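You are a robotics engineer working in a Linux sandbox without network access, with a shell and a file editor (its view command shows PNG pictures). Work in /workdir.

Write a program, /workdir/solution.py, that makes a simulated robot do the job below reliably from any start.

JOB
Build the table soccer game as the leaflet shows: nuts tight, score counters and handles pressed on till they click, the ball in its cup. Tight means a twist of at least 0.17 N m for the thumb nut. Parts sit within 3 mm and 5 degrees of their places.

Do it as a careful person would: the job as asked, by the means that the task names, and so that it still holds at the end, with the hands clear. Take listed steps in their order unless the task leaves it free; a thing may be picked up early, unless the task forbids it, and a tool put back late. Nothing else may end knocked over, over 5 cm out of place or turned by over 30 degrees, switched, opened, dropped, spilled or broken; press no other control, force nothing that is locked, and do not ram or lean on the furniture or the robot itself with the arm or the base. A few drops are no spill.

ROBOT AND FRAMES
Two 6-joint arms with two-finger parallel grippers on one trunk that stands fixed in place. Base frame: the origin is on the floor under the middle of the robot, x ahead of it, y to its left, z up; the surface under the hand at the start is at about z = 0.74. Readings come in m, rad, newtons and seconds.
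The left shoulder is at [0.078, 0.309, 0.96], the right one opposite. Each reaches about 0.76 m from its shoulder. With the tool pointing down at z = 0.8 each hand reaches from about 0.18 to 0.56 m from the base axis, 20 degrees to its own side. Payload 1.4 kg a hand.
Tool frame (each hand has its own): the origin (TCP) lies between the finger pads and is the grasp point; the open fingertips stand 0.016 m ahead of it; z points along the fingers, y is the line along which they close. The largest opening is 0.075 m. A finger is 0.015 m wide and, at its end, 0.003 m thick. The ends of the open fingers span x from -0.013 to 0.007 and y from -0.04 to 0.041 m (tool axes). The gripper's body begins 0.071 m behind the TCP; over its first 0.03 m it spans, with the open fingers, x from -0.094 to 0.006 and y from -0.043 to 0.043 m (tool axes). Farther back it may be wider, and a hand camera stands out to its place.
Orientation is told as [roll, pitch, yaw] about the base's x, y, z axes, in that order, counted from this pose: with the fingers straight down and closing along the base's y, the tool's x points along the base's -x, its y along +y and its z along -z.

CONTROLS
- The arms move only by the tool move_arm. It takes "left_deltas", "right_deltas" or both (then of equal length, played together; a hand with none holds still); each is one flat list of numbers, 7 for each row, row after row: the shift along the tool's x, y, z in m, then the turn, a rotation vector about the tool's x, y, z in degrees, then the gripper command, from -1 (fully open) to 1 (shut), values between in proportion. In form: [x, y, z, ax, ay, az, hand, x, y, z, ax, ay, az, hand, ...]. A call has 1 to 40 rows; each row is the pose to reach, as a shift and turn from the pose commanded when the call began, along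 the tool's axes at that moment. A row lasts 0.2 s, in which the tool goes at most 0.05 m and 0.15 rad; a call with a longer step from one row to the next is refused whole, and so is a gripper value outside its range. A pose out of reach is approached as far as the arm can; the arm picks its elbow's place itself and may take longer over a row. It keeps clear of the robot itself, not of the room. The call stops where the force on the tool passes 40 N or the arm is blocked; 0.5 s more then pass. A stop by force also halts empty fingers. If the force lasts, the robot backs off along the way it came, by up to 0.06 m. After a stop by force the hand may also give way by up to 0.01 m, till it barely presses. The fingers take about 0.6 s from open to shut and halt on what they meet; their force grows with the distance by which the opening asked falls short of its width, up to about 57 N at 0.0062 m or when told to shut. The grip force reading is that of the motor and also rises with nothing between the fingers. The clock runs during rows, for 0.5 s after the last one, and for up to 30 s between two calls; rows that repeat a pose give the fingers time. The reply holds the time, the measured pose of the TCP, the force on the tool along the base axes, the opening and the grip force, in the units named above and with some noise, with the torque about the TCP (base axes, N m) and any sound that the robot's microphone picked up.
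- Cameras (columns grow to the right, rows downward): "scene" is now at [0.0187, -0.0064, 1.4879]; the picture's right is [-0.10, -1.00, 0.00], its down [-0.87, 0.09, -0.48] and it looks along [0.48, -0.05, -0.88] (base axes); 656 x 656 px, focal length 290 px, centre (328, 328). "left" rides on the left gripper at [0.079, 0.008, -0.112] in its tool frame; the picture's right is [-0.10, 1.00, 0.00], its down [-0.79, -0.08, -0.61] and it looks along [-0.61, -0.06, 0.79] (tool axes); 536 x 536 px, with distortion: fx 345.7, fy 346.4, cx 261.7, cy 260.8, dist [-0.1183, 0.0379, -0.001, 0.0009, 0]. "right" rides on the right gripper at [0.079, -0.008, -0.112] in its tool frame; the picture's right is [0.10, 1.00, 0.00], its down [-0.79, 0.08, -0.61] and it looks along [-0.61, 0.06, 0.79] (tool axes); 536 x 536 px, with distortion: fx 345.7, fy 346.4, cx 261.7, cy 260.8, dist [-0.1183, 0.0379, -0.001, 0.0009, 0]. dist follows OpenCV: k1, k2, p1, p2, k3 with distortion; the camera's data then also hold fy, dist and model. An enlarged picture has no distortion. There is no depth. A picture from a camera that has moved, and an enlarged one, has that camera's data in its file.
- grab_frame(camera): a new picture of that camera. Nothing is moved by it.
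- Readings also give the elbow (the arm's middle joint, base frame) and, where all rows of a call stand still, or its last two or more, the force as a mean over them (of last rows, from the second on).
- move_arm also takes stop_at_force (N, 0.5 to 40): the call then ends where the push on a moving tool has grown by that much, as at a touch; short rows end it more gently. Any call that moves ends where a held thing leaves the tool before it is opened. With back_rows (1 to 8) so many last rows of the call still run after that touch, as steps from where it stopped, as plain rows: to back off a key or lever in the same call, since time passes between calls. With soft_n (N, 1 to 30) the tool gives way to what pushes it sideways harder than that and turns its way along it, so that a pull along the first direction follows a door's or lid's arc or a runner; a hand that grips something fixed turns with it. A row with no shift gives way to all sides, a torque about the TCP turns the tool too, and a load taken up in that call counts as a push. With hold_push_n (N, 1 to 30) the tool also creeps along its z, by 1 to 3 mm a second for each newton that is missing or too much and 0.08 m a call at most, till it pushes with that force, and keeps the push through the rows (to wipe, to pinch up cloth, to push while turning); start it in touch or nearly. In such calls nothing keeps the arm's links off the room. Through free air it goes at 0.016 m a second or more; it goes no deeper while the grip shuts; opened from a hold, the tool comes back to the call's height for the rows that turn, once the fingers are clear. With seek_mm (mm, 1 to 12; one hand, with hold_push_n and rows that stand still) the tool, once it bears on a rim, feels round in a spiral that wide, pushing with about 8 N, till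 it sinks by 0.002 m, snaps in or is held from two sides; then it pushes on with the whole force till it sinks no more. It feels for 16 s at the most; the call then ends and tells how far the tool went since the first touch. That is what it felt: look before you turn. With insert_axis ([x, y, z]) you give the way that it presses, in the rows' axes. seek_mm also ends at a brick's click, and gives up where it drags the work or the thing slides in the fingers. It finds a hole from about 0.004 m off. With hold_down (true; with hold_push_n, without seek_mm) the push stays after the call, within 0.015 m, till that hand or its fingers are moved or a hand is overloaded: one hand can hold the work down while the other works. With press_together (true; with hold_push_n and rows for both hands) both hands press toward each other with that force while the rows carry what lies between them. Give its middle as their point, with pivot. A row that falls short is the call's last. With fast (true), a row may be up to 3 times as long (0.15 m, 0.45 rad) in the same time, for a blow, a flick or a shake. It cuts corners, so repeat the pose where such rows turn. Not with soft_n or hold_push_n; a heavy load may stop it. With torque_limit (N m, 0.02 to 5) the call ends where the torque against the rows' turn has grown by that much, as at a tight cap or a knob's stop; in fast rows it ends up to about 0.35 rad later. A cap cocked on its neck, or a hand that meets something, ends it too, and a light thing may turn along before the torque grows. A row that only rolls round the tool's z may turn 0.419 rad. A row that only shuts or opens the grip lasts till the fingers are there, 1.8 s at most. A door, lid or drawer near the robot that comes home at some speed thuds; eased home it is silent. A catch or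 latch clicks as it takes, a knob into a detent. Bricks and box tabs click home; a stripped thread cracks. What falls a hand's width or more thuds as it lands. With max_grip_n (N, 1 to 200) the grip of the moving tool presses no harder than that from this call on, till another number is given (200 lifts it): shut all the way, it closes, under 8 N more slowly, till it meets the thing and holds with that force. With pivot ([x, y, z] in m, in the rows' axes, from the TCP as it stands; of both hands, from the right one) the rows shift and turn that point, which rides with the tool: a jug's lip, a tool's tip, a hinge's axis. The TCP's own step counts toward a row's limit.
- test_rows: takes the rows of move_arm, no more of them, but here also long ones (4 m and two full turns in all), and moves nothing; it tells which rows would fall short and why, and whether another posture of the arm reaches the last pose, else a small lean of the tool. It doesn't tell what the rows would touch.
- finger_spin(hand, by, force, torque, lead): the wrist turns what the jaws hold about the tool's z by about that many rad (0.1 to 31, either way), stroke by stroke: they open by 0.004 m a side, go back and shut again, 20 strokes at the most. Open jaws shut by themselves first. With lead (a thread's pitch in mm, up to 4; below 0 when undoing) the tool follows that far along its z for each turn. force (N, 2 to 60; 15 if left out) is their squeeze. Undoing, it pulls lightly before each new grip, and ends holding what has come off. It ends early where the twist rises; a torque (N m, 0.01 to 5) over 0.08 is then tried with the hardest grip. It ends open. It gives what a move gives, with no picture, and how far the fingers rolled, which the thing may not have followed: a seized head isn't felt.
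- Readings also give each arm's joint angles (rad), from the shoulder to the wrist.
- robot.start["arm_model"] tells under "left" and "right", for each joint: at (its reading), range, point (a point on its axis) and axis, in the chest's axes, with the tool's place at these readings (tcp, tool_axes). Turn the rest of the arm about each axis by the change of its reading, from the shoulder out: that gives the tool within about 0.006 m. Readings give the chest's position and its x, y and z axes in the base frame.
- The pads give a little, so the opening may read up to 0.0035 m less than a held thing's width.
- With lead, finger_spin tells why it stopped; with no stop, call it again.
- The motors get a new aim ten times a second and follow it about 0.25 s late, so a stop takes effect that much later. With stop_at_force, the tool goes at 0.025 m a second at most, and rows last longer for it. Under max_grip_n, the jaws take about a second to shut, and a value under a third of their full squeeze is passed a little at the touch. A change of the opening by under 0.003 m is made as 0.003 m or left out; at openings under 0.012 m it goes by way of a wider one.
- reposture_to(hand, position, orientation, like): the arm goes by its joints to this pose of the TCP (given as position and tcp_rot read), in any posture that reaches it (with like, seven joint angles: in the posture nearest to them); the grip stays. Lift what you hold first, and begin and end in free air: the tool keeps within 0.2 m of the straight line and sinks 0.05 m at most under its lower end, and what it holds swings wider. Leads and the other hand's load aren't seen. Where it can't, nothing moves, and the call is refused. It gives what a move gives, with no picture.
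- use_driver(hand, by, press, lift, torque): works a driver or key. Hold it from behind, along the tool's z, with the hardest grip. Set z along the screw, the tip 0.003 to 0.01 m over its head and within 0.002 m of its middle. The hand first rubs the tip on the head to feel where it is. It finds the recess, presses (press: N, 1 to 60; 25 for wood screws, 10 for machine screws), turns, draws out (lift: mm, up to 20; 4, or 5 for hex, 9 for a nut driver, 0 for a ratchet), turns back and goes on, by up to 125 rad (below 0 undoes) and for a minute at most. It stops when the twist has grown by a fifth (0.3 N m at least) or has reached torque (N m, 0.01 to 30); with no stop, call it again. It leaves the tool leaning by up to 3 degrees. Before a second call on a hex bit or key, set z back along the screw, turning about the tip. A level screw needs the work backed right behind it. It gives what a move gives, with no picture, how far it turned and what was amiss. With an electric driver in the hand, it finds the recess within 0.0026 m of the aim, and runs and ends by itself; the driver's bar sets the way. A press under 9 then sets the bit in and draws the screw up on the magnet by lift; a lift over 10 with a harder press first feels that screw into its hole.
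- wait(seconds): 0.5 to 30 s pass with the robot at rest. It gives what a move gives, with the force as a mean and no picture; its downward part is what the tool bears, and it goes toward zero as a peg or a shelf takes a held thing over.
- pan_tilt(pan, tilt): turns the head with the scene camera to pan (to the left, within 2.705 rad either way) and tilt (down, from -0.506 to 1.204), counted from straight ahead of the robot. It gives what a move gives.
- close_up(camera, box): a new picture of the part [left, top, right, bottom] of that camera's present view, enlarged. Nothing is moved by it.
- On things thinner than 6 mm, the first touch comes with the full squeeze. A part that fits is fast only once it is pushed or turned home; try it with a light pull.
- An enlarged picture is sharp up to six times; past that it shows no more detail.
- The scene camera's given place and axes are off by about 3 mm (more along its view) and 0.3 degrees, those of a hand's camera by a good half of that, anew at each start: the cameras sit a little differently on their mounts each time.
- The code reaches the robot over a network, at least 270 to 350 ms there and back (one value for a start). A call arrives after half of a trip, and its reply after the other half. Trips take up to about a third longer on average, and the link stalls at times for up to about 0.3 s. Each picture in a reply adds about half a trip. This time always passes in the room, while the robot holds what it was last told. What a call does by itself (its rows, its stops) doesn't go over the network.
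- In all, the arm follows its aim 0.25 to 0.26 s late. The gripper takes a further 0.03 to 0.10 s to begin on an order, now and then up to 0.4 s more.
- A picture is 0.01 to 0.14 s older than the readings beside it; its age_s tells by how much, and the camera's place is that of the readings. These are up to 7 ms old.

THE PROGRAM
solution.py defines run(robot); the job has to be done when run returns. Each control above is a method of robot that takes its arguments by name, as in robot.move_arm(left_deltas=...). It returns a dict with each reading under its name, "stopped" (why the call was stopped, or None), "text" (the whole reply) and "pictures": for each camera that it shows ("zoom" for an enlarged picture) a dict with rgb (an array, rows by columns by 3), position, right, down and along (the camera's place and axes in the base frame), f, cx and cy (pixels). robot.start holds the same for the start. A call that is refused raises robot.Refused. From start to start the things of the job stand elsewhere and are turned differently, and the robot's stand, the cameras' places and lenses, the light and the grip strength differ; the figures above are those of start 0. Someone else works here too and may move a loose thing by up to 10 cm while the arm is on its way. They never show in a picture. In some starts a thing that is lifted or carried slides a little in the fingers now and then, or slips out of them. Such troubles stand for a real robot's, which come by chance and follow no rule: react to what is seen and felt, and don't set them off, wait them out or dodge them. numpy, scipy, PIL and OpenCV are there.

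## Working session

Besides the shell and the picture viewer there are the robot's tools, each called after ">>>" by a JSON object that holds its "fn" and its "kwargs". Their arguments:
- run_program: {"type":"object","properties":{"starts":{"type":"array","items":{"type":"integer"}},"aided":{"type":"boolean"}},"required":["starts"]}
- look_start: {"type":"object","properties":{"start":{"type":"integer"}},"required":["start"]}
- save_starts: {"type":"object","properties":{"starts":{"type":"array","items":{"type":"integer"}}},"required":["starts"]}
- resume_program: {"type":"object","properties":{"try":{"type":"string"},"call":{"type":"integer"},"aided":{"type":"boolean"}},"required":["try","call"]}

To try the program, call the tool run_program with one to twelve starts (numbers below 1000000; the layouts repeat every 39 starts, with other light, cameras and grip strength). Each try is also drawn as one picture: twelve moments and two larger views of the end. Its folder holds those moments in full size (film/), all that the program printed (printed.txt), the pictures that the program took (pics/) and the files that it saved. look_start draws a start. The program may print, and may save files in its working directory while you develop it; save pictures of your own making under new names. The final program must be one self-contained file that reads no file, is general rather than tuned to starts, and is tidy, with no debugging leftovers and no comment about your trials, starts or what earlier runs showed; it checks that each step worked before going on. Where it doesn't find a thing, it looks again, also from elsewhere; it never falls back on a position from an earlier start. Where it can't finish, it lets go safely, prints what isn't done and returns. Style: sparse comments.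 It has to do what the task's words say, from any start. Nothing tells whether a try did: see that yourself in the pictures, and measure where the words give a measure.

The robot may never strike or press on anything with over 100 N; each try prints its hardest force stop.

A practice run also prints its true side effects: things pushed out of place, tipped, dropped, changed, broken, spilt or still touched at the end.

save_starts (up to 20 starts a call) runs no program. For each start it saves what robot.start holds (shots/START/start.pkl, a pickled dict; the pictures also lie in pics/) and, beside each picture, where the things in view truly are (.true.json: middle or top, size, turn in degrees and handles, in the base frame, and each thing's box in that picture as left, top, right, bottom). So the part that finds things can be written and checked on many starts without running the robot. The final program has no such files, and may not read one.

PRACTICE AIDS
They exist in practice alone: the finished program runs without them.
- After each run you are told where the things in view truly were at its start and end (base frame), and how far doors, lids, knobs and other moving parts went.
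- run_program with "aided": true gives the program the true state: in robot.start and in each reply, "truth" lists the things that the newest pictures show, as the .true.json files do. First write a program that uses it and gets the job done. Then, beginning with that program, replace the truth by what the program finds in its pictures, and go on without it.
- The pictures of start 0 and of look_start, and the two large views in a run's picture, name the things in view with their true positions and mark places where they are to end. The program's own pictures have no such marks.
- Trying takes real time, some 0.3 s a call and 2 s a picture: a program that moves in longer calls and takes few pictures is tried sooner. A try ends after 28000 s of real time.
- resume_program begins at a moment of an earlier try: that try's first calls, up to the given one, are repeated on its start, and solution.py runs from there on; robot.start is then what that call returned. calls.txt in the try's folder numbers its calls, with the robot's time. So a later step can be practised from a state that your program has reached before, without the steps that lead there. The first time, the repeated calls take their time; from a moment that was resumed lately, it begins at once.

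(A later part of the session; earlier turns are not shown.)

```bash
cd /workdir; cat src/g_find.py src/c_tints.py; cat /tmp/c7.py; cat /tmp/ed.py
```

```text
# ---------------------------------------------------------------- finding things by colour

class Chart:
    """The table from above: what some views agree on, apart from what known things cover in them.

    A base is a known thing that is searched like the table.
    """

    def __init__(self, views, known=(), base=None):
        self.views, self.known, self.base = views, known, base
        covers = [other for other in known if base is None or other[0] is not base.body]
        self.free = [view.open & ~view.shadow(covers) for view in views]
        self.layers = {}

    def layer(self, tint=None, level=0.0):
        """How much of each cell has this colour at this height; with no colour, how much is bare."""
        if (tint, level) not in self.layers:
            total, seen = np.zeros((2, *GRID), np.float32)
            for view, free in zip(self.views, self.free):
                weight = view.sharpness(GROUND[::5, ::5] + [2 * CELL, 2 * CELL, 0])
                weight = cv2.resize(np.float32(weight), GRID[::-1])
                total += weight * view.from_above((tint(view.image) if tint else view.bare) * free, level)
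                seen += weight * view.from_above(free, level)
            self.layers[tint, level] = total / (seen + 0.02)
        return self.layers[tint, level]

    def spot(self, kind, rests=None, least=0.4, count=6, floor=0.0):
        """Rough poses, the best first, at which a kind's colours show if it lies so high above the table."""
        found = []
        for rest in range(len(kind.rests)) if rests is None else rests:
            plans = [self.layer(tint, level + floor) for tint, level, _ in kind.stencils(rest, 0.0)]
            at = np.argwhere(sum(plans) > 0.5)
            if len(at) < 12:
                continue
            low, high = np.maximum(at.min(0) - 20, 0), at.max(0) + 20
            plans = [plan[low[0]:high[0], low[1]:high[1]] for plan in plans]
            yaws = kind.headings(rest)
            scores = np.array([sum(cv2.filter2D(plan, -1, stencil, borderType=cv2.BORDER_CONSTANT)
                                   for plan, (*_, stencil) in zip(plans, kind.stencils(rest, yaw))) for yaw in yaws])
            best = scores.max(0)
            for i, j in np.argwhere((best > least) & (best == cv2.dilate(best, np.ones((13, 13))))):
                pose = flat(*CELLS[low[0] + i, low[1] + j], yaws[scores[:, i, j].argmax()], TABLE + floor) @ kind.rests[rest]
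                found.append((best[i, j], pose))
        return sorted(found, key=lambda f: -f[0])[:count]

    def clearest(self, kind, T, count=3):
        P = put(T, kind.body.p[::7])
        worth = []
        for view, free in zip(self.views, self.free):
            u, v = np.int32(np.clip(view.pixels(P), -1, view.size)).T + 1
            worth.append(np.mean(np.pad(free, 1)[v, u] * view.sharpness(P)))
        return [i for i in np.argsort(worth)[::-1][:count] if worth[i] > 0.15 * max(worth)]

    def examine(self, kind, T):
        """The fitted pose, and from 0 to 1 how well edges and colour bear it out."""
        chosen = self.clearest(kind, T)
        spread = resting(T, 4, 6 * (kind.yaws > 1), *(7, 6) * bool(self.base))
        found = fit([self.views[i] for i in chosen], kind.body, T, spread, self.known, kind.tint, 0.4 * (kind is GOAL))
        if kind is GOAL:
            return found, max((self.views[i].likeness(kind, found.pose, self.known)[0] for i in chosen), default=0)
        both = either = 1e-6
        for i in chosen:
            view = self.views[i]
            near = view.shadow([(kind.body, found.pose, 5 * MM)]) & self.free[i]
            own, tinted = view.shadow([(kind.paint, found.pose, 0)])[near], kind.patches[0][0](view.image[near])
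            both, either = both + own @ tinted, either + np.maximum(own, tinted).sum()
        return found, both / either


def find_landmark(view, kind, others=()):
    """The case or the full rack, in a picture whose camera may be some degrees off."""
    best = Fit(None)
    for _, T in Chart([view]).spot(kind, least=0.2, count=3):
        sight = T[:3, :3].T @ (T[:3, 3] - view.pose[:3, 3])
        spread = loose(4, 3.5)
        spread[:3, :3] += np.outer(sight, sight) * 0.04 ** 2
        found = fit([view], kind.body, T, spread, others, rounds=2)
        found = fit([view], kind.body, found.pose, spread / 2, others)
        best = max(best, found, key=lambda f: f.score * (f.count > 100))
        if best.score > 0.65:
            break
    return best


# ---------------------------------------------------------------- colours, each from 0 to 1

WOOD = np.float32([170, 141, 109])


def above(x, level, soft):
    return np.clip((x - level) / soft + 0.5, 0, 1)


def below(x, level, soft):
    return above(level, x, soft)


def ratios(c):
    r, g, b = np.moveaxis(np.float32(c) + 6, -1, 0)
    return np.log(r / g), np.log(g / b), np.maximum(np.maximum(r, g), b) - 6


def green(c):
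    rg, gb, light = ratios(c)
    return below(rg, -0.2, 0.1) * above(gb, 0.1, 0.1) * above(light, 35, 10)


def red(c):
    rg, gb, light = ratios(c)
    return above(rg, 0.65, 0.2) * above(rg - 2 * gb, 0.2, 0.2) * above(light, 55, 20)


def blue(c):
    rg, gb, light = ratios(c)
    return below(rg + gb, -0.4, 0.2) * below(gb, -0.2, 0.1) * above(light, 45, 20)


def dark(c):
    rg, gb, light = ratios(c)
    grey = below(np.abs(rg + gb), 0.3, 0.15) * below(np.abs(rg), 0.2, 0.1)
    return np.maximum(grey * below(light, 120, 30), below(light, 40, 16) * below(np.abs(rg), 0.3, 0.1))


def white(c):
    rg, gb, light = ratios(c)
    return above(light, 115, 40) * below(np.abs(rg + gb), 0.26, 0.12) * below(np.abs(rg), 0.17, 0.08)


def brown(c):
    rg, gb, light = ratios(c)
    return above(rg - gb, 0.03, 0.07) * above(rg, 0.18, 0.08) * below(rg, 0.7, 0.2) * below(light, 148, 24)


def orange(c):
    rg, gb, light = ratios(c)
    shaded = above(rg + gb, 1.55, 0.3) * above(light, 35, 15)
    return above(gb, 0.65, 0.25) * above(rg, 0.2, 0.1) * np.maximum(above(light, 120, 40), shaded)


def glare(c):
    rg, gb, light = ratios(c)
    return below(np.abs(rg + gb + 0.12), 0.3, 0.1) * below(np.abs(rg), 0.15, 0.08) * above(light, 90, 20)


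def wood(c):
    rg, gb, light = ratios(c)
    hue = below(np.abs(rg - 0.17), 0.2, 0.05) * below(np.abs(gb - 0.24), 0.23, 0.05) * above(gb - rg, -0.06, 0.04)
    return hue * above(light, 85, 20)


def bare(raw, levelled):
    (rg, gb, light), (raw_rg, raw_gb, raw_light) = ratios(levelled), ratios(raw)
    return (np.abs(rg - 0.2) < 0.1) & (np.abs(gb - 0.28) < 0.15) & (light > 115) & (raw_rg + raw_gb > 0.23) & (raw_light > 90)


import sys; sys.path.insert(0,'/workdir/dev')
from env import *
ims=[]; out=[]
for d in sorted(glob.glob('/workdir/runs/04[247]_start*')):
    S=state(sorted(glob.glob(d+'/state*.pkl'))[0]); P=CELLS[S.table]; band=P[(P[:,0]>.33)&(P[:,0]<.45)]
    out.append('%s:%d/%d'%(os.path.basename(d)[9:],band[:,1].min()*1000,P[(P[:,1]>-.3)&(P[:,1]<0)][:,0].min()*1000))
    if os.path.basename(d) in sys.argv[1:]:
        S.things=[t for t in S.things if t.kind in (CASE,RACK,*RODS)]; chart=Chart(S.album,S.bodies()); L=chart.layer()
        col=np.dstack([chart.layer(lambda im,k=k: im[...,k]/1.) for k in range(3)])
        im=np.dstack([L*255,L*255,S.table*255]); ims+=[up(col,1.2),up(im,1.2)]
print(*out); Image.fromarray(np.vstack([np.hstack(ims[i:i+2]) for i in range(0,len(ims),2)])).save('/tmp/m.png')
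def sub(f,a,b,n=1):
    f=f if '/' in f else 'src/'+f+'.py'
    s=open(f).read(); assert s.count(a)>=1,(f,a); assert n==0 or s.count(a)==n,(f,a,s.count(a)); open(f,'w').write(s.replace(a,b))
def between(f,a,b,new):
    f=f if '/' in f else 'src/'+f+'.py'
    s=open(f).read(); assert s.count(a)==1,(f,a,s.count(a)); i=s.index(a); j=s.index(b,i) if b else len(s); open(f,'w').write(s[:i]+new+s[j:])
```

```bash
cd /workdir; cat src/j_hands.py
```

```text
# ---------------------------------------------------------------- handling things

def hollow(kind, view, T, end, others):
    """Whether the goal's side or the handle's end that faces the camera is the open one; None if that is unclear."""
    if kind is GOAL:
        P = np.array([(15 * end, y, z) for y in range(-16, 17, 2) for z in range(-18, -3)]) * MM
    else:
        P = np.array([(x / 2, 31 * end, z / 2) for x in range(-12, 13) for z in range(-12, 13)]) * MM
    if view.shows(put(T, P), others).mean() < 0.9:
        return None
    colours = view.sample(view.pixels(put(T, P)))
    if kind is GOAL:
        rg, gb, light = ratios(colours)
        return np.median(rg + gb) > 0.2 * np.percentile(light, 90) / np.percentile(light, 20)
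    grey = cv2.GaussianBlur(colours.mean(-1).reshape(25, 25), (0, 0), 1.5).ravel() + 1
    darkest = grey[norm(P[:, ::2], axis=1) < 0.004].min() / np.median(grey)
    return None if 0.62 < darkest < 0.82 else darkest < 0.82


class Hands(Scene):
    """Finding, taking, carrying and setting down."""

    def taken(self, *but):
        return footprint(self.bodies(*but)) | ~self.table | (self.heights > 0)

    def measure(self, thing, views, spread, T=None):
        """Fits a thing's pose. Its apparent size, which blur and shadows falsify, counts for little."""
        T = thing.pose if T is None else T
        ray = T[:3, :3].T @ (T[:3, 3] - views[0].pose[:3, 3]) * 0.35 * MM / thing.kind.radius
        wide = spread + np.pad(np.outer(ray, ray), (0, 3))
        others = self.bodies(thing)
        found = fit(views, thing.body, T, wide, others, thing.kind.tint, 0.4)
        likeness, found.shown = views[0].likeness(thing.kind, found.pose, others)
        in_shade = thing.kind in RODS and thing.base in self.arms
        found.score = np.sqrt(found.edges * max(likeness, 0.6 * in_shade))
        found.pose = nudge(T, spread @ np.linalg.solve(wide, gap(T, found.pose)))
        log("  fit", thing.kind.name, mmd(gap(T, found.pose)), round(found.score, 2), '=', round(found.edges, 2), round(likeness, 2), round(found.count))
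        return found

    def check(self, thing, views):
        """Whether a thing at rest shows about where it should; its pose is then corrected."""
        racked = thing.kind in RODS and thing.base is not None and thing.pose[2, 2] > 0.7
        for mm in (2.5, 8):
            spread = resting(thing.pose, mm, mm * (thing.kind.yaws > 1) * min(0.04 / thing.kind.radius, 1), 1.2)
            found = self.measure(thing, views, spread + racked * loose(0, [0, 2 * mm, 0]))
            if found.score > max(0.58 - 0.08 * thing.doubts, 0.42):
                roll = gap(thing.pose, found.pose)[4] * racked
                thing.move(nudge(found.pose, [0, 0, 0, 0, -roll, 0]), thing.base)
                if found.score > 0.8:
                    thing.doubts = min(thing.doubts, 2)
                return True
        self.ghosts.append((thing.kind, thing.pose[:3, 3]))
        return False

    def hunt(self, kind, around):
        """Searches ever farther from a point for a thing of this kind that is not yet known."""
        def belief(offer):
            return offer[0] * 0.4 ** sum(k is kind and norm(offer[1].pose[:3, 3] - place) < 0.015 for k, place in self.ghosts)

        views = []
        for radius, least in ((0.04, 0.25), (0.12, 0.2), (0.28, 0.17), (1.5, 0.12), (1.5, 0.02)):
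            wanted = (norm(CELLS - around[:2], axis=2) < radius + kind.radius) & (distance_from(self.table) < 0.02) & (REACH < 0.8)
            bases = [(base, floors) for base, floors in ((self.case, (0.015, 0.025, 0.06, 0.07)), (self.rack, (0.01, 0.05)))
                     if (wanted & footprint([(base.body, base.pose)])).any()]
            for rank, arm in enumerate(self.nearest(around)):
                new = list(self.sweep(arm, wanted, 10, views, 0.25 if radius + kind.radius < 0.1 else 0.31))
                views += new
                if not views or rank and not new:
                    continue
                offers = [offer for base, floors in [(None, (0.0,)), *bases] for offer in self.candidates(
                    Chart(views, self.bodies(), base), kind, 4 if base else 12, ~wanted | (self.heights > 0), floors=floors)]
                for offer in sorted(offers, key=belief, reverse=True)[:6]:
                    thing = offer[1]
                    log("  offer", kind.name, thing.pose[:3, 3] * 1000, round(np.degrees(yaw_of(thing.pose))), round(offer[0], 2), round(belief(offer), 2), bool(thing.base))
                    if belief(offer) > least and norm(thing.pose[:2, 3] - around[:2]) < radius + 0.015:
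                        self.things.append(thing)
                        if thing.base is None and belief(offer) > 0.3 or self.locate(thing):
                            log("found", kind.name, thing.pose[:3, 3] * 1000, round(np.degrees(yaw_of(thing.pose))), round(offer[0], 2))
                            return thing
                        self.things.remove(thing)
                        self.ghosts += [(kind, thing.pose[:3, 3])] * 2
        raise Trouble(f"a {kind.name} was not found")

    def locate(self, thing):
        """Measures from two sides a thing that may lie at any height and slant. False if it does not show."""
        views = self.overlook(thing.pose[:3, 3], 0.24, 2)
        found = self.measure(thing, views, resting(thing.pose, 6, 4 * (thing.kind.yaws > 1), *(8, 8) * bool(thing.base)))
        if found.score > 0.5:
            thing.move(found.pose, thing.base)
        return found.score > 0.5

    def recover(self, thing):
        """Forgets a thing that is not where it was thought to be, and finds it again."""
        if thing is not self.case and not thing.fast:
            self.things.remove(thing)
            self.hunt(thing.kind, thing.pose[:3, 3]).doubts = thing.doubts + 1

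    def find_case(self):
        case = self.case
        for distance in (0.3, 0.4, 0.45):
            views = self.overlook(case.pose[:3, 3], distance)
            best = self.measure(case, views, resting(case.pose, 8, 4))
            if best.score < 0.72:
                best = max(best, find_landmark(views[0], CASE), key=lambda found: found.score)
            if best.score > 0.55:
                return case.move(CASE.settled(best.pose))
        raise Trouble("the case was not found")

    def face(self, thing):
        """Looks from the side to learn which way round a goal or a handle lies."""
        axis, middle, room = int(thing.kind is HANDLE), thing.pose[:3, 3], self.room()
        if abs(thing.pose[2, axis]) > 0.7:
            thing.faced = True
            return
        yaws = np.degrees(np.arctan2(*thing.pose[1::-1, axis])) + np.array([0, -20, 20, -40, 40])
        offers = [(arm, T) for distance in (0.22, 0.3) for arm in self.nearest(middle)
                  for T in arm.viewpoints(middle, distance, (45, 55), np.r_[yaws, yaws + 180])]
        offers = ((arm, T) for arm, T in offers if room.around(hand_at(75), T) > 0.015 and self.headroom(T, hand_at(75).corners) > -0.07)
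        for arm, T in itertools.islice(offers, 0, 30, 5):
            arm.opening = OPEN
            self.travel(arm, T)
            view = self.look(arm, thing.box(0.015))
            if not self.check(thing, [view]):
                break
            end = np.sign(put(inv(thing.pose), view.pose[:3, 3])[axis])
            opened = hollow(thing.kind, view, thing.pose, end, self.bodies(thing))
            log("  face", thing.kind.name, end, opened)
            if opened is not None:
                thing.move(thing.pose @ frame(R=HALF["z"]) if opened == (end > 0) else thing.pose, thing.base)
                thing.faced = True
                return
        self.recover(thing)

    def approach(self, arm, thing, W):
        """Takes the open hand over a pose at a thing. False if the thing does not show there; it is then searched for."""
        arm.opening, room = OPEN, self.room()
        poses = [arm.lifted(W, rise) for rise in (0.06, 0.08, 0.1)]
        self.travel(arm, next((T for T in poses if room.around(hand_at(75), T) > 0.006), poses[-1]))
        if self.check(thing, [self.look(arm, thing.box(0.02))]):
            return True
        self.misses.append(W)
        self.recover(thing)
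        return False

    def take(self, thing, hop):
        """Grips a thing. False if it lay elsewhere than thought, so that the grip has to be chosen anew."""
        arm, planned = hop.arm, thing.pose
        if not self.approach(arm, thing, planned @ hop.grasp):
            return False
        if norm(thing.box() - put(planned, put(inv(thing.pose), thing.box())), axis=1).max() > 0.008:
            return False
        arm.grip(hop.openings[0])
        play, rise = (arm.opening - hop.width) / 2, put(thing.pose, thing.body.corners)[:, 2].max() + 0.003
        rise = max(rise - put(thing.pose @ hop.grasp, hand_at(75).corners)[:, 2].min(), 0.008)
        arm.follow(arm.paced(arm.shaft(shifted(thing.pose @ hop.grasp, Z * (rise + 0.009)), arm.pose)[::-1], 0.7), rest=0)
        bias = np.zeros(3)
        for _ in range(6):
            W = shifted(thing.pose @ hop.grasp, Z * rise)
            arm.peck(shifted(W, -bias), -Z)
            bias += 0.8 * (arm.pose - W)[:3, 3]
            self.check(thing, [self.look(arm, thing.box(0.01))])
            miss = gap(shifted(thing.pose @ hop.grasp, Z * rise), arm.pose)
            log("  hover", mmd(miss))
            if abs(miss[1]) < max(play - 0.002, 0.0008) and norm(miss[[0, 2]]) < 0.004:
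                break
        W = thing.pose @ hop.grasp
        arm.peck(shifted(W, Z * rise - bias), -Z, rise)
        log("  at grasp", mmd(gap(W, arm.pose)))
        if 0.0012 < -gap(W, arm.pose)[2] < 0.006:
            arm.ramp(arm.aim + arm.reading_for(W) - arm.q)
            log("  at grasp again", mmd(gap(W, arm.pose)))
        if arm.pose[2, 3] - W[2, 3] < 0.004:
            arm.shut(max_grip_n=thing.kind.squeeze)
            log("  width", arm.width * 1000, hop.width * 1000, mmd(gap(W, arm.pose)))
            if hop.width - 0.005 < arm.width < hop.width + 0.0035:
                slid = gap(np.eye(4), inv(arm.pose) @ W) * [1, 0, 1, 0, 1, 0]
                thing.move(arm.pose @ nudge(np.eye(4), slid) @ inv(hop.grasp), arm)
                thing.gripped, thing.rested, thing.doubts = thing.local, planned, 0
                return True
        thing.doubts += 1
        self.misses.append(W)
        self.let_go(arm, hop.openings[0])
        if thing.base is None:
            self.recover(thing)
        return False

    def let_go(self, arm, opening):
        arm.relax()
        arm.grip(opening)
        arm.glide(arm.lifted(arm.pose, 0.035), 0.4, rest=0)

    def feel(self, thing, views):
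        """Measures how a thing sits in the hand."""
        arm = thing.base
        pinch = inv(thing.gripped) @ frame(PAD)
        J = np.kron(np.eye(2), pinch[:3, :3])
        J[:3, 3:] = np.cross(np.eye(3), pinch[:3, 3]) @ pinch[:3, :3]
        near, far = (J @ loose([mm, 1, mm], [0.7, degrees, 1]) @ J.T for mm, degrees in ((1.5, 1.5), (5, 6)))
        found = self.measure(thing, views, near, arm.pose @ thing.gripped)
        if found.score < 0.7:
            slipped = self.measure(thing, views, far)
            if slipped.score > found.score + 0.06:
                found, thing.gripped = slipped, inv(arm.pose) @ slipped.pose
        if found.score > 0.45:
            thing.move(found.pose, arm)

    def lay(self, thing, pose, opening):
        arm = thing.base
        self.travel(arm, arm.lifted(pose @ inv(thing.local), 0.02))
        if arm.width < 0.002:
            raise Trouble(f"the {thing.kind.name} was dropped")
        self.feel(thing, [self.look(arm, thing.box(0.005))])
        arm.glide(shifted(pose @ inv(thing.local), -Z * 0.003), 0.25, free=False)
        log("  laid", mmd(gap(pose, thing.pose)))
        thing.move(thing.kind.settled(thing.pose))
        thing.faced &= thing.kind is not GOAL or thing.pose[2, :3] @ thing.rested[2, :3] > 0.7
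        self.let_go(arm, opening)

    def put_down(self, thing):
        """Lays the thing in a hand on a free spot nearby, as low as the fingers allow."""
        arm, room = thing.base, self.room(thing)
        placed, _, costs = free_spots(thing.kind, self.taken(thing))
        rises = np.maximum(-underside(placed @ inv(thing.local), arm.hand), 0)
        placed[:, 2, 3] += rises
        W = placed @ inv(thing.local)
        costs = costs + tilt_of(W) / 20 + 3 * norm((W - arm.pose)[:, :3, 3], axis=1) + 300 * rises
        for i in np.argsort(costs):
            if arm.handy(W[i], 0.05):
                opening = widest(room, W[i], arm.width)[0]
                if opening:
                    return self.lay(thing, placed[i], opening)
        raise Trouble(f"there is no room for the {thing.kind.name}")

    def regroup(self):
        """Frees the hands after a mishap, and looks for what may have moved."""
        for arm in self.arms:
            if self.load(arm) is None and self.headroom(arm.pose, arm.hand.corners) < -0.01:
                self.let_go(arm, arm.opening)
        for arm in self.arms:
            thing = self.load(arm)
            if thing and arm.holding():
                self.put_down(thing)
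            elif thing:
                self.recover(thing)
        for thing in self.things:
            thing.doubts = min(thing.doubts, 3)
        self.find_case()

    def haul(self, arm, poses, force):
        """Drags what the hand grips, and adds what the load holds back to the commands. False if it sticks."""
        arm.ramp(arm.aim + arm.effort(arm.q, force))
        for step, T in enumerate(poses + poses[-1:] * 5):
            moved = arm.ramp(arm.reading_for(T) + arm.aim - arm.q, 3)
            miss = norm((arm.pose - T)[:2, 3]) if moved else np.inf
            if miss > 0.028 or step > len(poses) and miss < 0.004:
                break
        arm.relax()
        return miss < 0.008

    def fetch(self, thing):
        """Drags a thing that no hand can grip where it lies, or finds that it lies elsewhere. False if neither."""
        fixed = footprint([(t.body, t.pose) for t in self.things if t.kind in (CASE, RACK, RING)]) | (distance_from(self.table) > 0.02)
        plan = thing.kind is not BALL and tow(self.arms, self.room(thing), thing, fixed, self.taken(thing))
        if not plan:
            shows = self.check(thing, self.overlook(thing.pose[:3, 3], 0.24, 2))
            if not shows:
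                self.recover(thing)
            return not shows
        (arm, W, shift), planned = plan, thing.pose
        log("tow", thing.kind.name, arm.side, W[:3, 3] * 1000, tilt_of(W).round(), shift * 1000)
        if not self.approach(arm, thing, W):
            return True
        self.misses.append(W)
        W = shifted(W, (thing.pose - planned)[:3, 3])
        arm.grip(0)
        aims = arm.bear(arm.line(W, shifted(W, shift), 0.2), 2 * unit(shift) - 5 * Z)
        if arm.follow(arm.paced(arm.shaft(shifted(W, -Z * MM), arm.pose)[::-1], 0.2), free=False) and arm.ramp(aims[0], 6):
            arm.send(aims + aims[-1:])
            thing.move(shifted(thing.pose, (arm.pose - W)[:3, 3] * [1, 1, 0]))
        log("  towed", mmd(gap(shifted(W, shift), arm.pose)))
        self.let_go(arm, 0)
        self.recover(thing)
        return True

    # ------------------------------------------------------------ fitting parts into the case

    def sight(self, arm, thing):
        """Measures the case, and a thing in the hand, in the same pictures."""
        views = [self.look(arm), self.look(arm, thing.box(0.02))]
        for mm in (1.5, 8):
            found = self.measure(self.case, views, loose(mm, [0.4, 0.4, mm / 3]))
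            if found.score > 0.72:
                self.case.move(found.pose)
                break
        if found.score < 0.4 and found.shown > 0.25 or found.edges < 0.5 and found.count > 25:
            raise Trouble("the case is not where it was")
        if thing.base is arm and arm.width > 0.002:
            self.feel(thing, views[::-1])
        return views

    def enter(self, thing, seat, local):
        """Lines the thing in the hand up with a seat, and pecks at it till it has found its way in."""
        def peck(aside, depth):
            W = shifted(self.case.pose @ local, aside) @ inv(thing.local)
            arm.peck(frame(W[:3, 3] - bias[0], turn(-bias[1]) @ W[:3, :3]), way, depth)
            miss, twist = (arm.pose - W)[:3, 3], rotvec(arm.pose[:3, :3] @ W[:3, :3].T)
            bias[:] += 0.3 * np.array([miss - way * (miss @ way), way * (twist @ way)]) if depth else 0.7 * np.array([miss, twist])
            self.sight(arm, thing)
            off = (thing.pose - self.case.pose @ local)[:3, 3]
            log("  peck", round(depth * 1000), "sunk", round((off @ way + seat.depth) * 1000, 1), "track", miss * 1000, "off", mmd(gap(self.case.pose @ local, thing.pose)))
            return off @ way + seat.depth, norm((off - way * (off @ way)) @ (self.case.pose @ seat.local)[:3, :3] / seat.leeway[:3] / MM)

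        def hopeless():
            return arm.width < 0.002 or arm.slack(self.case.pose @ local @ inv(thing.local)) < 0

        arm, bias, way = thing.base, np.zeros((2, 3)), self.case.pose[:3, :3] @ seat.way
        self.sight(arm, thing)
        for _ in range(3):
            if hopeless() or peck(-way * (seat.depth + 0.003), 0)[1] < 0.8:
                break
        for attempt in range(14):
            if hopeless():
                return False
            aside = MM * np.sqrt(max(attempt - 2, 0)) * 0.9 * turn(way * 2.4 * attempt) @ self.case.pose[:3, 0]
            sunk, astray = peck(aside - way * seat.depth, seat.catch + 0.004)
            if sunk > seat.catch and astray < (2 if seat.depth else 0.8):
                return True
        return False

    def slide(self, thing, seat, local):
        """Slides the thing in the hand on to its place, and shakes it where it sticks. False if it stays stuck."""
        arm, bias, way = thing.base, np.zeros(3), self.case.pose[:3, :3] @ seat.way
        for attempt in range(6):
            miss = (thing.pose - self.case.pose @ local)[:3, 3]
            log("  slide", round(-miss @ way * 1000, 1), mmd(gap(self.case.pose @ local, thing.pose)))
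            home = -miss @ way < seat.spare + 0.0003 * (attempt - 1)
            if home or attempt == 5 or arm.width < 0.002:
                return home
            bias += 0.7 * (miss - way * (miss @ way)) * (attempt > 0)
            W = self.case.pose @ local @ inv(thing.local)
            back = np.clip(seat.depth + miss @ way - seat.catch, 0, 0.005)
            eased = [shifted(W, way * (miss @ way - back) - bias)] * (attempt > 1)
            poses = [arm.pose, *eased, shifted(W, -bias)]
            aims = arm.leading([q for A, B in zip(poses, poses[1:]) for q in arm.line(A, B, 0.12)])
            push = arm.effort(arm.q, way * (attempt + 1) * (0.7 - 0.6 * way[2]))
            shake = [RUN_UP * 0.3 * attempt * np.array([1, 0, 0, 0, 1, 1]) * s for s in (1, 1, -1, -1, 1, 1, -1, -1, 0) if attempt > 1]
            arm.send(aims + [aims[-1] + push + s for s in shake + [0, 0]])
            if (W - arm.pose)[:3, 3] @ way > seat.spare:
                self.sight(arm, thing)

    def press(self, loads, limit):
        """Pushes ever harder with each arm along its way, up to a limit. True once something clicks."""
        starts, first, ways = {arm: arm.pose for arm in loads}, next(iter(loads)), np.array(list(loads.values()))
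        clicks, leads = first.clicks, {arm: np.clip(arm.aim - arm.q, -1.2 * RUN_UP, 1.2 * RUN_UP) for arm in loads}
        for force in np.r_[1, 2, 4, np.arange(6, limit, 3), limit, limit]:
            moved = np.array([(arm.strained - starts[arm])[:3, 3] for arm in loads])
            along = np.sum(moved * ways, 1, keepdims=True)
            astray = moved - ways * along
            if first.clicks > clicks or norm(astray, axis=1).max() > 0.01 or np.abs(along).max() > 0.03:
                break
            postures = {arm: arm.reading_for(shifted(starts[arm], shift)) for arm, shift in zip(loads, ways * along.mean() - astray)}
            aims = {arm: q + leads[arm] + arm.effort(q, loads[arm] * force) for arm, q in postures.items()}
            rows = 2 + int(max(np.abs(aim - arm.aim).max() for arm, aim in aims.items()) / 0.03)
            if not drive({arm: [*np.linspace(arm.aim, aim, rows + 1)[1:], aim] for arm, aim in aims.items()}):
                break
            log("  press", round(force, 1), [((arm.strained - starts[arm])[:3, 3] * 1000, arm.reply[arm.side + "_contact_force"]) for arm in loads])
        else:
            if first.clicks == clicks and limit < 30:
                drive({arm: [arm.aim] * 15 for arm in loads}, hold_push_n=30, press_together=len(loads) > 1)
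                log("  held", [((arm.strained - starts[arm])[:3, 3] * 1000, arm.reply[arm.side + "_contact_force"]) for arm in loads], first.reply["text"][:300])
                for arm in loads:
                    arm.anchor()
        drive({arm: list(np.linspace(arm.aim, arm.q, 7)[1:]) for arm in loads})
        return first.clicks > clicks
```

```bash
cd /workdir; cat src/k_job.py
```

```text
# ---------------------------------------------------------------- the job

class Seat:
    """A part's place in the case, and how far (mm and degrees) the part may be off it.

    The part slides in along the way by the depth; it has entered from the catch on, and may be let go the spare
    short of its place or at one of the offsets. The hand leans no more than the lean there.
    """

    def __init__(self, name, kind, place, yaw, travel, leeway, way=-Z, lean=35, offsets=()):
        self.name, self.kind, self.way, self.lean = name, kind, way, lean
        (self.depth, self.catch, self.spare), self.leeway = np.array(travel) * MM, np.array(leeway, float)
        self.local = frame(np.array(place) * MM + Z * FEET * MM, turn(Z * rad(yaw)))
        offsets = [np.eye(4), *offsets]
        self.ends = np.array([self.local @ D @ S for D in offsets for S in kind.twins])
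        self.costs = np.repeat([norm(D[:3, 3]) / 0.003 + norm(rotvec(D[:3, :3])) for D in offsets], len(kind.twins))
        self.standoff = self.depth + (0.037 if kind in (HANDLE, BALL) else 0.01)
        self.thing, self.done, self.shunned = None, False, []

    def fitting(self, arms, T):
        """The ends with the case at a pose, and what it costs to lean, come up to them and press with each grip."""
        ends, way = T @ self.ends, T[:3, :3] @ self.way
        W = np.tile(ends[:, None] @ self.kind.grasps, (1, len(arms), 1, 1))
        costs = self.costs[:, None] + np.where(tilt_of(W) > self.lean, np.inf, (tilt_of(W) / 35) ** 2)
        costs += efforts(arms, self.kind, frame(-way * self.standoff) @ ends)
        for end, grip in np.argwhere(np.isfinite(costs) & (self.kind in COUNTERS)):
            costs[end, grip] += max(32 - arms[grip // len(self.kind.grasps)].strength(W[end, grip], way), 0) / 8
        return ends, costs

    def strain(self, T):
        """How badly the case stands for this seat at each of these poses."""
        P, (x, y), yaw = T[:, :3] @ self.local[:, 3], T[:, :2, 3].T, np.arctan2(T[:, 1, 0], T[:, 0, 0])
        skew, ahead = wrap(2 * yaw) / 2, T[:, 0, 0] > 0
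        aslant = {side: skew - np.arctan2(*(P - base).T[1::-1]) for side, base in BASE.items()}
        if self.kind is HANDLE:
            cost = ((P[:, 0] - 0.375) / 0.115) ** 6 + ((y + 0.04) / 0.04) ** 2 + (skew / rad(3.5) + 0.2) ** 2
        elif self.kind is BALL:
            cost = ((x - np.where(ahead, 0.46, 0.35)) / 0.02) ** 2 + ((y + np.where(ahead, 0.03, 0.24)) / 0.04) ** 2 + (skew / rad(10) - 1.2) ** 2
        elif self.kind in RODS:
            cost = stretch(T[:, :3, 3], "left", 0.6) + stretch(P, "right", 0.53) + (aslant["right"] / rad(22)) ** 4
        else:
            far, gain = {RAIL: (0.55, 0), NUT: (0.5, 0), GOAL: (0.5, 0.06)}.get(self.kind, (0.5, 0.02))
            cost = np.minimum(*(stretch(P, side, far + gain * np.minimum(aslant[side] ** 2 / 0.25, 1)) for side in BASE))
            cost += np.exp((0.262 - P[:, 0]) / 0.005) * (self.kind in COUNTERS)
        return cost + sum(4 * np.exp(-np.sum((T - S)[:, :2, 3] ** 2, 1) / 0.02 ** 2 - (wrap(yaw - yaw_of(S)) / 0.15) ** 2) for S in self.shunned)


def stretch(P, side, far):
    """How awkward it is for an arm to work at these points."""
    r = norm(P[:, :2] - BASE[side][:2], axis=1)
    return np.exp((r - far) / 0.008) + np.exp((0.19 - r) / 0.01) + np.exp((0.246 - P[:, 0]) / 0.005)


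def slot(kind, x, yaw):
    """A rod's place; one picked up lying on its side goes in with its men's feet toward the middle."""
    rolled = frame(R=turn(Y * np.pi / 2 * np.sign(x) * np.cos(rad(yaw))))
    return Seat(kind.name, kind, (x, 0, 50), yaw, (7, 4.5, 2.6), (2.5, 15, 2.5, 2, 60, 2), lean=46, offsets=[rolled])


def handle_seat(rod):
    """The handle's place with the rod pushed to its stop."""
    x, outward = rod.local[0, 3] / MM, round(rod.local[1, 1])
    seat = Seat(f"handle of the {rod.name}", HANDLE, (x, 146 * outward, 50), 90 - 90 * outward, (20.5, 4, 2), (3, 6, 3, 5, 60, 5), -Y * outward, 10)
    seat.rod = rod
    return seat


def between(A, B, t):
    return frame(A[:3, 3] + t * (B[:3, 3] - A[:3, 3]), A[:3, :3] @ turn(t * rotvec(A[:3, :3].T @ B[:3, :3])))


class Job(Hands):
    def __init__(self, robot):
        super().__init__(robot)
        goals = [Seat("goal", GOAL, (x, 0, 30), yaw, (44, 3.5, 1.5), (3, 2.5, 2.5, 4, 4, 4)) for x, yaw in ((-154.3, 180), (154.3, 0))]
        reds, blues = [slot(RODS[2], -100, 0), slot(RODS[3], 34, 0)], [slot(RODS[0], -34, 180), slot(RODS[1], 100, 180)]
        rails = [Seat("side rail", RAIL, (0, y, 60), 0, (24, 4, 1.5), (2.5, 2.5, 2.5, 5, 1, 1)) for y in (89, -89)]
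        nuts = [Seat("thumb nut", NUT, (x, y, 78), 0, (6, 2.8, 2.6), (2.5, 2.5, 4, 8, 8, 360)) for x in (-132, 132) for y in (89, -89)]
        counters = [Seat(kind.name, kind, (x, 0, 55.5), 0, (7, 2.5, 3.5), (2.5, 2.5, 2.5, 3, 5, 3), lean=16) for kind, x in zip(COUNTERS, (-144, 144))]
        cup = Seat("ball", BALL, (*CUP, 43.5), 0, (0, -1.5, 3), (3, 3, 4, 360, 360, 360), lean=50, offsets=[frame(Z * h * MM) for h in (4, 8, 12, 16)])
        self.steps = [goals, reds, blues, rails, nuts, counters, [handle_seat(rod) for rod in reds + blues], [cup]]

    def seats(self):
        return [seat for step in self.steps for seat in step]

    def loose_parts(self, kind=None):
        seated = [seat.thing for seat in self.seats()]
        return [t for t in self.things if t not in seated and t.kind in (*LOOSE, *RODS) and kind in (None, t.kind)]

    def build(self):
        self.survey()
        checkpoint(self, True)
        for step in self.steps:
            self.work_through(step)

    def work_through(self, step):
        """Fills a step's seats: of two slots the farther first, else the one that is handiest as the case stands."""
        def urgency(seat):
            if seat.kind in RODS:
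                return -put(self.case.pose, seat.local[:3, 3])[0]
            return seat.strain(self.case.pose[None])[0]

        while not all(seat.done for seat in step):
            self.complete(min((seat for seat in step if not seat.done), key=urgency))

    def complete(self, seat):
        for attempt in range(9):
            try:
                if attempt:
                    self.regroup()
                if attempt in (3, 5, 7):
                    seat.shunned.append(self.case.pose)
                self.bring_case(seat)
                if seat.thing is None:
                    if seat.kind in (*RODS, HANDLE) and attempt < 3:
                        self.clear(distance_from(footprint([(seat.kind.body, self.case.pose @ seat.local)])) < 0.01)
                    self.mount(seat)
                if seat.kind is NUT:
                    self.screw(seat)
                if seat.kind is HANDLE:
                    self.clamp(seat)
                    self.centre(seat)
                seat.done = True
                log("DONE", seat.name)
                checkpoint(self)
                return
            except Trouble as trouble:
                log("TROUBLE", trouble)
                print(f"{seat.name}: {trouble}")
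        raise Trouble(f"the {seat.name} could not be fitted")

    # ------------------------------------------------------------ moving the case

    def barred(self, T):
        """The cells that must be free for the case, with all that is on it, to be dragged to a pose and used there."""
        swept = footprint([(CASE.body, between(self.case.pose, T, t)) for t in np.linspace(0, 1, 9)])
        riders = [(seat.kind.body, T @ inv(self.case.pose) @ seat.thing.pose) for seat in self.seats() if seat.thing]
        return (distance_from(swept | footprint(riders)) < 0.01) | (distance_from(footprint([(CASE.body, T)])) < 0.02)

    def in_the_way(self, barred):
        return [t for t in self.loose_parts() if t.base is None and t.kind is not RING and barred[cells(put(t.pose, t.body.p))].any()]

    def shoving(self, T):
        """For each of these poses, how hard the case would crowd the ring or the rack on its way there."""
        start, costs = self.case.pose, 0
        spots = [(t.pose[:3, 3], 0.028) for t in self.things if t.kind is RING] + [(p, 0.1) for p in self.rack.box()[::2]]
        share = np.linspace(0, 1, 9)[:, None]
        spin = np.exp(-1j * (yaw_of(start) + share * wrap(np.arctan2(T[:, 1, 0], T[:, 0, 0]) - yaw_of(start))))
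        for point, margin in spots:
            p = spin * ((point - start[:3, 3] - share[..., None] * (T - start)[:, :3, 3]) @ [1, 1j, 0])
            clear = np.maximum(np.abs(p.real) - 0.176, np.abs(p.imag) - 0.095)
            costs += (np.maximum(np.minimum(margin, clear[0]) - clear.min(0), 0) / 0.003) ** 2
        return costs

    def choose_stand(self, seat):
        """Where the case should stand for a seat, and if it can for later ones: on the table, with little to clear away."""
        start, inland = self.case.pose, distance_from(~self.table)
        T = np.array([flat(0, 0, yaw + np.pi * (start[0, 0] < 0)) for yaw in rad(range(-42, 43, 3))])
        places = GROUND[84:184:2, 152:320:4].reshape(-1, 1, 3)
        T = np.tile(T, (len(places), 1, 1, 1))
        T[..., :3, 3] = places
        footing = np.min([inland[cells(T @ np.r_[foot * MM, 1])] for foot in box(-130, 130, -75, 75, 0, 0)[0]], 0)
        T, footing = T[footing > 0.003], footing[footing > 0.003]
        costs = seat.strain(T) + sum(np.minimum(other.strain(T) / 1.5, 1) ** 2 for other in self.seats() if not other.done and other is not seat)
        costs += self.shoving(T) + np.exp((0.007 - footing) / 0.003) + 0.5 * ~self.table[cells(T @ seat.local[:, 3])]
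        costs += 2 * norm((T - start)[:, :2, 3], axis=1) + 0.6 * norm((T - start)[:, :2, 0], axis=1)
        best = np.inf, start
        order = np.argsort(costs)
        for i in np.r_[order[:100], order[100:1000:5], order[1000:10000:30]]:
            if costs[i] < best[0]:
                clearing = sum({RAIL: 1.5, BALL: 1.2}.get(t.kind, 0.7) + 10 * t.stuck for t in self.in_the_way(self.barred(T[i])))
                best = min(best, (costs[i] + clearing, T[i]), key=lambda offer: offer[0])
        log("stand", seat.name, round(best[0], 1), best[1][:2, 3] * 1000, round(np.degrees(yaw_of(best[1]))), seat.strain(np.array([start, best[1]])))
        return best[1]

    def bring_case(self, seat):
        case = self.case
        if seat.strain(case.pose[None])[0] < 1.5:
            return
        stand, rise = self.choose_stand(seat), MM
        for _ in range(5):
            off, (now, then) = gap(stand, case.pose), seat.strain(np.array([case.pose, stand]))
            if now < then + 1 or norm(off[:2]) + 0.15 * abs(off[5]) < 0.005:
                return
            self.clear(self.barred(stand) | CRAMPED)
            if self.in_the_way(self.barred(stand)):
                raise Trouble("the way for the case could not be cleared")
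            riders = [seat.thing for seat in self.seats()]
            hop = route(self.arms, self.room(case), case, (stand[None], [0]), there=self.room(case, *riders))
            if hop is None:
                raise Trouble("the case cannot be gripped")
            if self.take(case, hop):
                start, off = case.pose, gap(case.pose, stand)
                steps = int(norm(off[:2]) / 0.015 + abs(off[5]) / 0.06) + 1
                poses = [shifted(between(start, stand, t / steps), Z * (rise if t < steps else MM)) @ inv(case.local)
                         for t in range(1, steps + 1)]
                if not self.haul(hop.arm, poses, 3 * unit((poses[0] - hop.arm.pose)[:3, 3])):
                    rise = 0.009
                case.move(CASE.settled(case.pose))
                self.let_go(hop.arm, hop.openings[1])
            self.find_case()
            log("case off", mmd(gap(stand, case.pose)))

    def removal(self, thing, barred=False):
        """A carry that takes a thing to a free spot, if there is one."""
        placed, _, costs = free_spots(thing.kind, self.taken(thing) | barred)
        return route(self.arms, self.room(thing), thing, (placed, costs + 4 * norm(placed[:, :3, 3] - BASE["right"], axis=1)))

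    def clear(self, barred):
        """Takes the loose parts off these cells, as far as it can."""
        for _ in range(30):
            in_way = self.in_the_way(barred)
            if not in_way:
                return
            for thing in in_way:
                hop = self.removal(thing, barred)
                if hop:
                    if self.take(thing, hop):
                        self.lay(thing, hop.pose, hop.openings[1])
                    break
            else:
                if not any(self.fetch(thing) for thing in in_way):
                    break
        for thing in in_way:
            thing.stuck = True

    # ------------------------------------------------------------ putting parts in their places

    def stopovers(self, thing):
        """Where a thing may be set down on its way: a rod in the empty slots, the rest on the table."""
        if thing.kind not in RODS:
            return [], free_spots(thing.kind, self.taken(thing))
        used = [t.local[0, 3] / MM for t in self.things if t.kind in RODS and t.base is self.case and t is not thing]
        slots = [slot(thing.kind, x, yaw) for x in SLOTS for yaw in (0, 180) if all(abs(x - u) > 10 for u in used)]
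        slots, placed, costs = zip(*((seat, *end) for seat in slots for end in zip(*seat.fitting(self.arms, self.case.pose))))
        return slots, (np.array(placed), self.case.pose @ np.array([seat.local for seat in slots]), np.array(costs) + 1)

    def mount(self, seat):
        """Brings a part of the right kind to its seat, in as many carries as it takes."""
        for _ in range(16):
            parts = [thing for thing in self.loose_parts(seat.kind) if thing.doubts < 5]
            parts, offers = parts or [self.hunt(seat.kind, self.case.pose[:3, 3])], []
            for thing in parts:
                slots, stops = self.stopovers(thing)
                hop = route(self.arms, self.room(thing), thing, seat.fitting(self.arms, CASE.settled(self.case.pose)), stops)
                if hop:
                    offers.append((hop, thing, slots))
            if not offers:
                if not any(thing.base is None and not self.removal(thing) and self.fetch(thing) for thing in parts):
                    seat.shunned.append(self.case.pose)
                    raise Trouble("it cannot be brought to its place")
                continue
            hop, thing, slots = min(offers, key=lambda offer: offer[0].cost + offer[1].doubts)
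            if thing.doubts == 3 and thing.base is None and self.fetch(thing):
                continue
            if not thing.faced:
                self.face(thing)
            elif not self.take(thing, hop):
                continue
            elif hop.stop < 0:
                if self.insert(thing, seat, hop):
                    seat.thing = thing
                    return
            elif slots:
                self.insert(thing, slots[hop.stop], hop)
            else:
                self.lay(thing, hop.pose, hop.openings[1])
        raise Trouble("it does not stay in its place")

    def insert(self, thing, seat, hop):
        """Puts the thing in the hand into a seat and lets go. True if it then shows there."""
        arm, way = hop.arm, self.case.pose[:3, :3] @ seat.way
        local = min(seat.ends, key=lambda local: norm(gap(self.case.pose @ local, hop.pose)))
        before = shifted(self.case.pose @ local @ inv(thing.local), -way * (seat.standoff + 0.002))
        self.travel(arm, arm.lifted(before, 0))
        home = self.enter(thing, seat, local) and self.slide(thing, seat, local)
        if home and seat.kind in COUNTERS:
            home = thing.fast = self.press({arm: way}, min(arm.strength(arm.pose, way), 36))
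        if not home and arm.holding():
            self.misses.append(hop.pose @ hop.grasp)
            thing.faced, thing.doubts = seat.kind not in (GOAL, HANDLE), 1
            arm.glide(arm.lifted(before, 0), 0.3)
            raise Trouble("it did not go in")
        thing.move(thing.pose, self.case)
        self.let_go(arm, hop.openings[1])
        if self.seated(thing, seat, self.sight(arm, thing)) or thing.fast or self.inspect(thing, seat):
            return thing.fast or seat.kind not in COUNTERS
        if not self.locate(thing):
            self.recover(thing)
        return False

    def seated(self, thing, seat, views):
        """Measures a part that should lie in a seat, and tells whether it does."""
        local = min((seat.local @ S for S in seat.kind.twins), key=lambda local: norm(gap(self.case.pose @ local, thing.pose)))
        spread = np.minimum(seat.leeway, 12) * 0.6
        found, *wider = (self.measure(thing, views[::-1], loose(k * spread[:3], k * spread[3:]), self.case.pose @ local) for k in (1, 3))
        found = max(found, *wider, key=lambda fit: fit.score + 0.06 * (fit is found))
        thing.move(found.pose, self.case)
        off = gap(local, thing.local)
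        log("seated", seat.name, mmd(off), round(found.score, 2))
        return found.score > 0.45 and np.all(np.abs(np.r_[off[:3] / MM, np.degrees(off[3:])]) < seat.leeway)

    def inspect(self, thing, seat):
        """Looks at a seat from above."""
        arm = self.overlook(put(self.case.pose, seat.local[:3, 3]), 0.27)[0].arm
        return self.seated(thing, seat, self.sight(arm, thing))

    # ------------------------------------------------------------ nuts and handles

    def screw(self, seat):
        """Turns a nut down stroke by stroke, till the wrist lags by the twist that it meets or the hardest grip slips."""
        nut, home = seat.thing, shifted(seat.local, -Z * 0.006)
        arm, poses = stroke(self.arms, self.room(nut), put(self.case.pose, home[:3, 3]))
        if arm is None:
            raise Trouble("it cannot be turned")
        log("stroke", arm.side, len(poses) * 6, tilt_of(poses[0]).round())
        height, lags, bias, slips = (nut.local - home)[2, 3], [0.6], np.zeros(3), 0
        arm.opening = 0.042
        self.travel(arm, arm.lifted(frame(nut.pose[:3, 3]) @ poses[0], 0.025))
        for count in range(40):
            W = frame(put(self.case.pose, home[:3, 3] + Z * np.clip(height, 0, 0.006))) @ poses
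            if count:
                back = np.array([arm.reading_for(shifted(T, Z * 0.007)) for T in W])
                arm.follow(arm.paced([arm.q, *back[norm(back - arm.q, axis=1).argmin()::-1]], 2.4), rest=0, fast=True)
            for _ in range(3):
                arm.peck(shifted(W[0], -bias), -Z)
                miss = (arm.pose - W[0])[:3, 3]
                bias += 0.7 * np.clip(miss, -0.004, 0.004)
                if norm(miss) < 0.0018:
                    break
            twist, slipped = arm.twist([arm.reading_for(T) for T in W], -2 * Z * (height > 0.0035), lags)
            found = self.measure(nut, self.sight(arm, nut)[::-1], loose([1, 1, 2], [1, 1, 0]), self.case.pose @ shifted(home, Z * height))
            nut.move(found.pose, self.case)
            height = (nut.local - home)[2, 3]
            log("  stroke", count, "miss", miss * 1000, "twist %.2f slipped %d height %.1f score %.2f" % (twist, slipped, height * 1000, found.score))
            if found.score < 0.4 and slipped:
                seat.thing = None
                raise Trouble("it came off")
            slips += (slipped or twist > 0.17) and height < 0.003
            if twist > TIGHT and height < 0.003 or slips > 5:
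                return
        raise Trouble("it does not get tight")

    def clamp(self, seat):
        """Squeezes a handle onto its rod between the shut fingers of both hands."""
        if seat.thing.fast:
            return
        rod, x, outward = seat.rod.thing, seat.local[0, 3], -seat.way[1]
        rod.move(self.case.pose @ shifted(seat.rod.local, seat.way * 0.012), self.case)
        faces = [((x, -0.098 * outward, 0.0645), -seat.way, -0.12), (put(seat.thing.local, Y * 0.031), seat.way, 0.02)]
        loads, limit = {}, 38
        for point, way, slope in faces:
            way = self.case.pose[:3, :3] @ way
            arm = self.left if way[1] < 0 else self.right
            T, force = poke(arm, self.room(), put(self.case.pose, point), way)
            if T is None:
                raise Trouble("it cannot be pressed")
            local, bias = inv(self.case.pose) @ T, np.zeros(3)
            arm.opening = 0
            self.travel(arm, shifted(T, -0.02 * way), alone=not loads)
            self.sight(arm, seat.thing)
            for _ in range(5):
                T = shifted(self.case.pose @ local, -0.003 * way)
                arm.peck(shifted(T, -bias), way)
                miss = (arm.pose - T)[:3, 3]
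                bias += 0.8 * miss
                log("  poke", arm.side, round(force), miss * 1000)
                if norm(miss) < 0.002:
                    break
            loads[arm], limit = unit(way + Z * slope), min(limit, force)
        seat.thing.fast = self.press(loads, limit)
        for arm, way in loads.items():
            arm.glide(shifted(arm.pose, -0.015 * way), 0.4, rest=0)
            self.let_go(arm, 0)
        self.find_case()
        if not seat.thing.fast:
            raise Trouble("it did not click")

    def centre(self, seat):
        """Draws a rod back to the middle by its handle, which also shows that the handle holds."""
        handle, rod = seat.thing, seat.rod.thing
        for _ in range(5):
            handle.move(rod.pose @ frame(Y * 0.1575), rod)
            if abs(rod.local[1, 3]) < 0.0025:
                return
            shift = -rod.local[1, 3] * self.case.pose[:3, 1]
            hop = route(self.arms, self.room(handle), handle, (shifted(handle.pose, shift)[None], [0]))
            if hop and self.take(handle, hop):
                self.haul(hop.arm, [shifted(hop.arm.pose, shift * share) for share in (0.6, 1)], unit(shift))
                handle.move(handle.pose, self.case)
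                self.let_go(hop.arm, hop.openings[1])
            self.inspect(rod, seat.rod)

    def finish(self):
        """Sets down what the hands hold, and takes them out of the way."""
        for arm in sorted(self.arms, key=lambda arm: self.load(arm) is None):
            try:
                if self.load(arm) and arm.holding():
                    self.put_down(self.load(arm))
            except Trouble:
                arm.glide(shifted(arm.pose, Z * (TABLE - self.load(arm).box()[:, 2].min())), 0.3, stop_at_force=8)
            if self.load(arm):
                self.things.remove(self.load(arm))
            try:
                self.let_go(arm, arm.opening or OPEN)
                self.park(arm)
            except Trouble as trouble:
                print(f"The {arm.side} arm could not be parked: {trouble}")


def run(robot):
    job = Job(robot)
    try:
        job.build()
    except Trouble as trouble:
        print(f"Stopped, as {trouble}.")
    job.finish()
    missing = [seat.name for seat in job.seats() if not seat.done]
    print("Not done: " + ", ".join(missing) if missing else "The game is built.")
```

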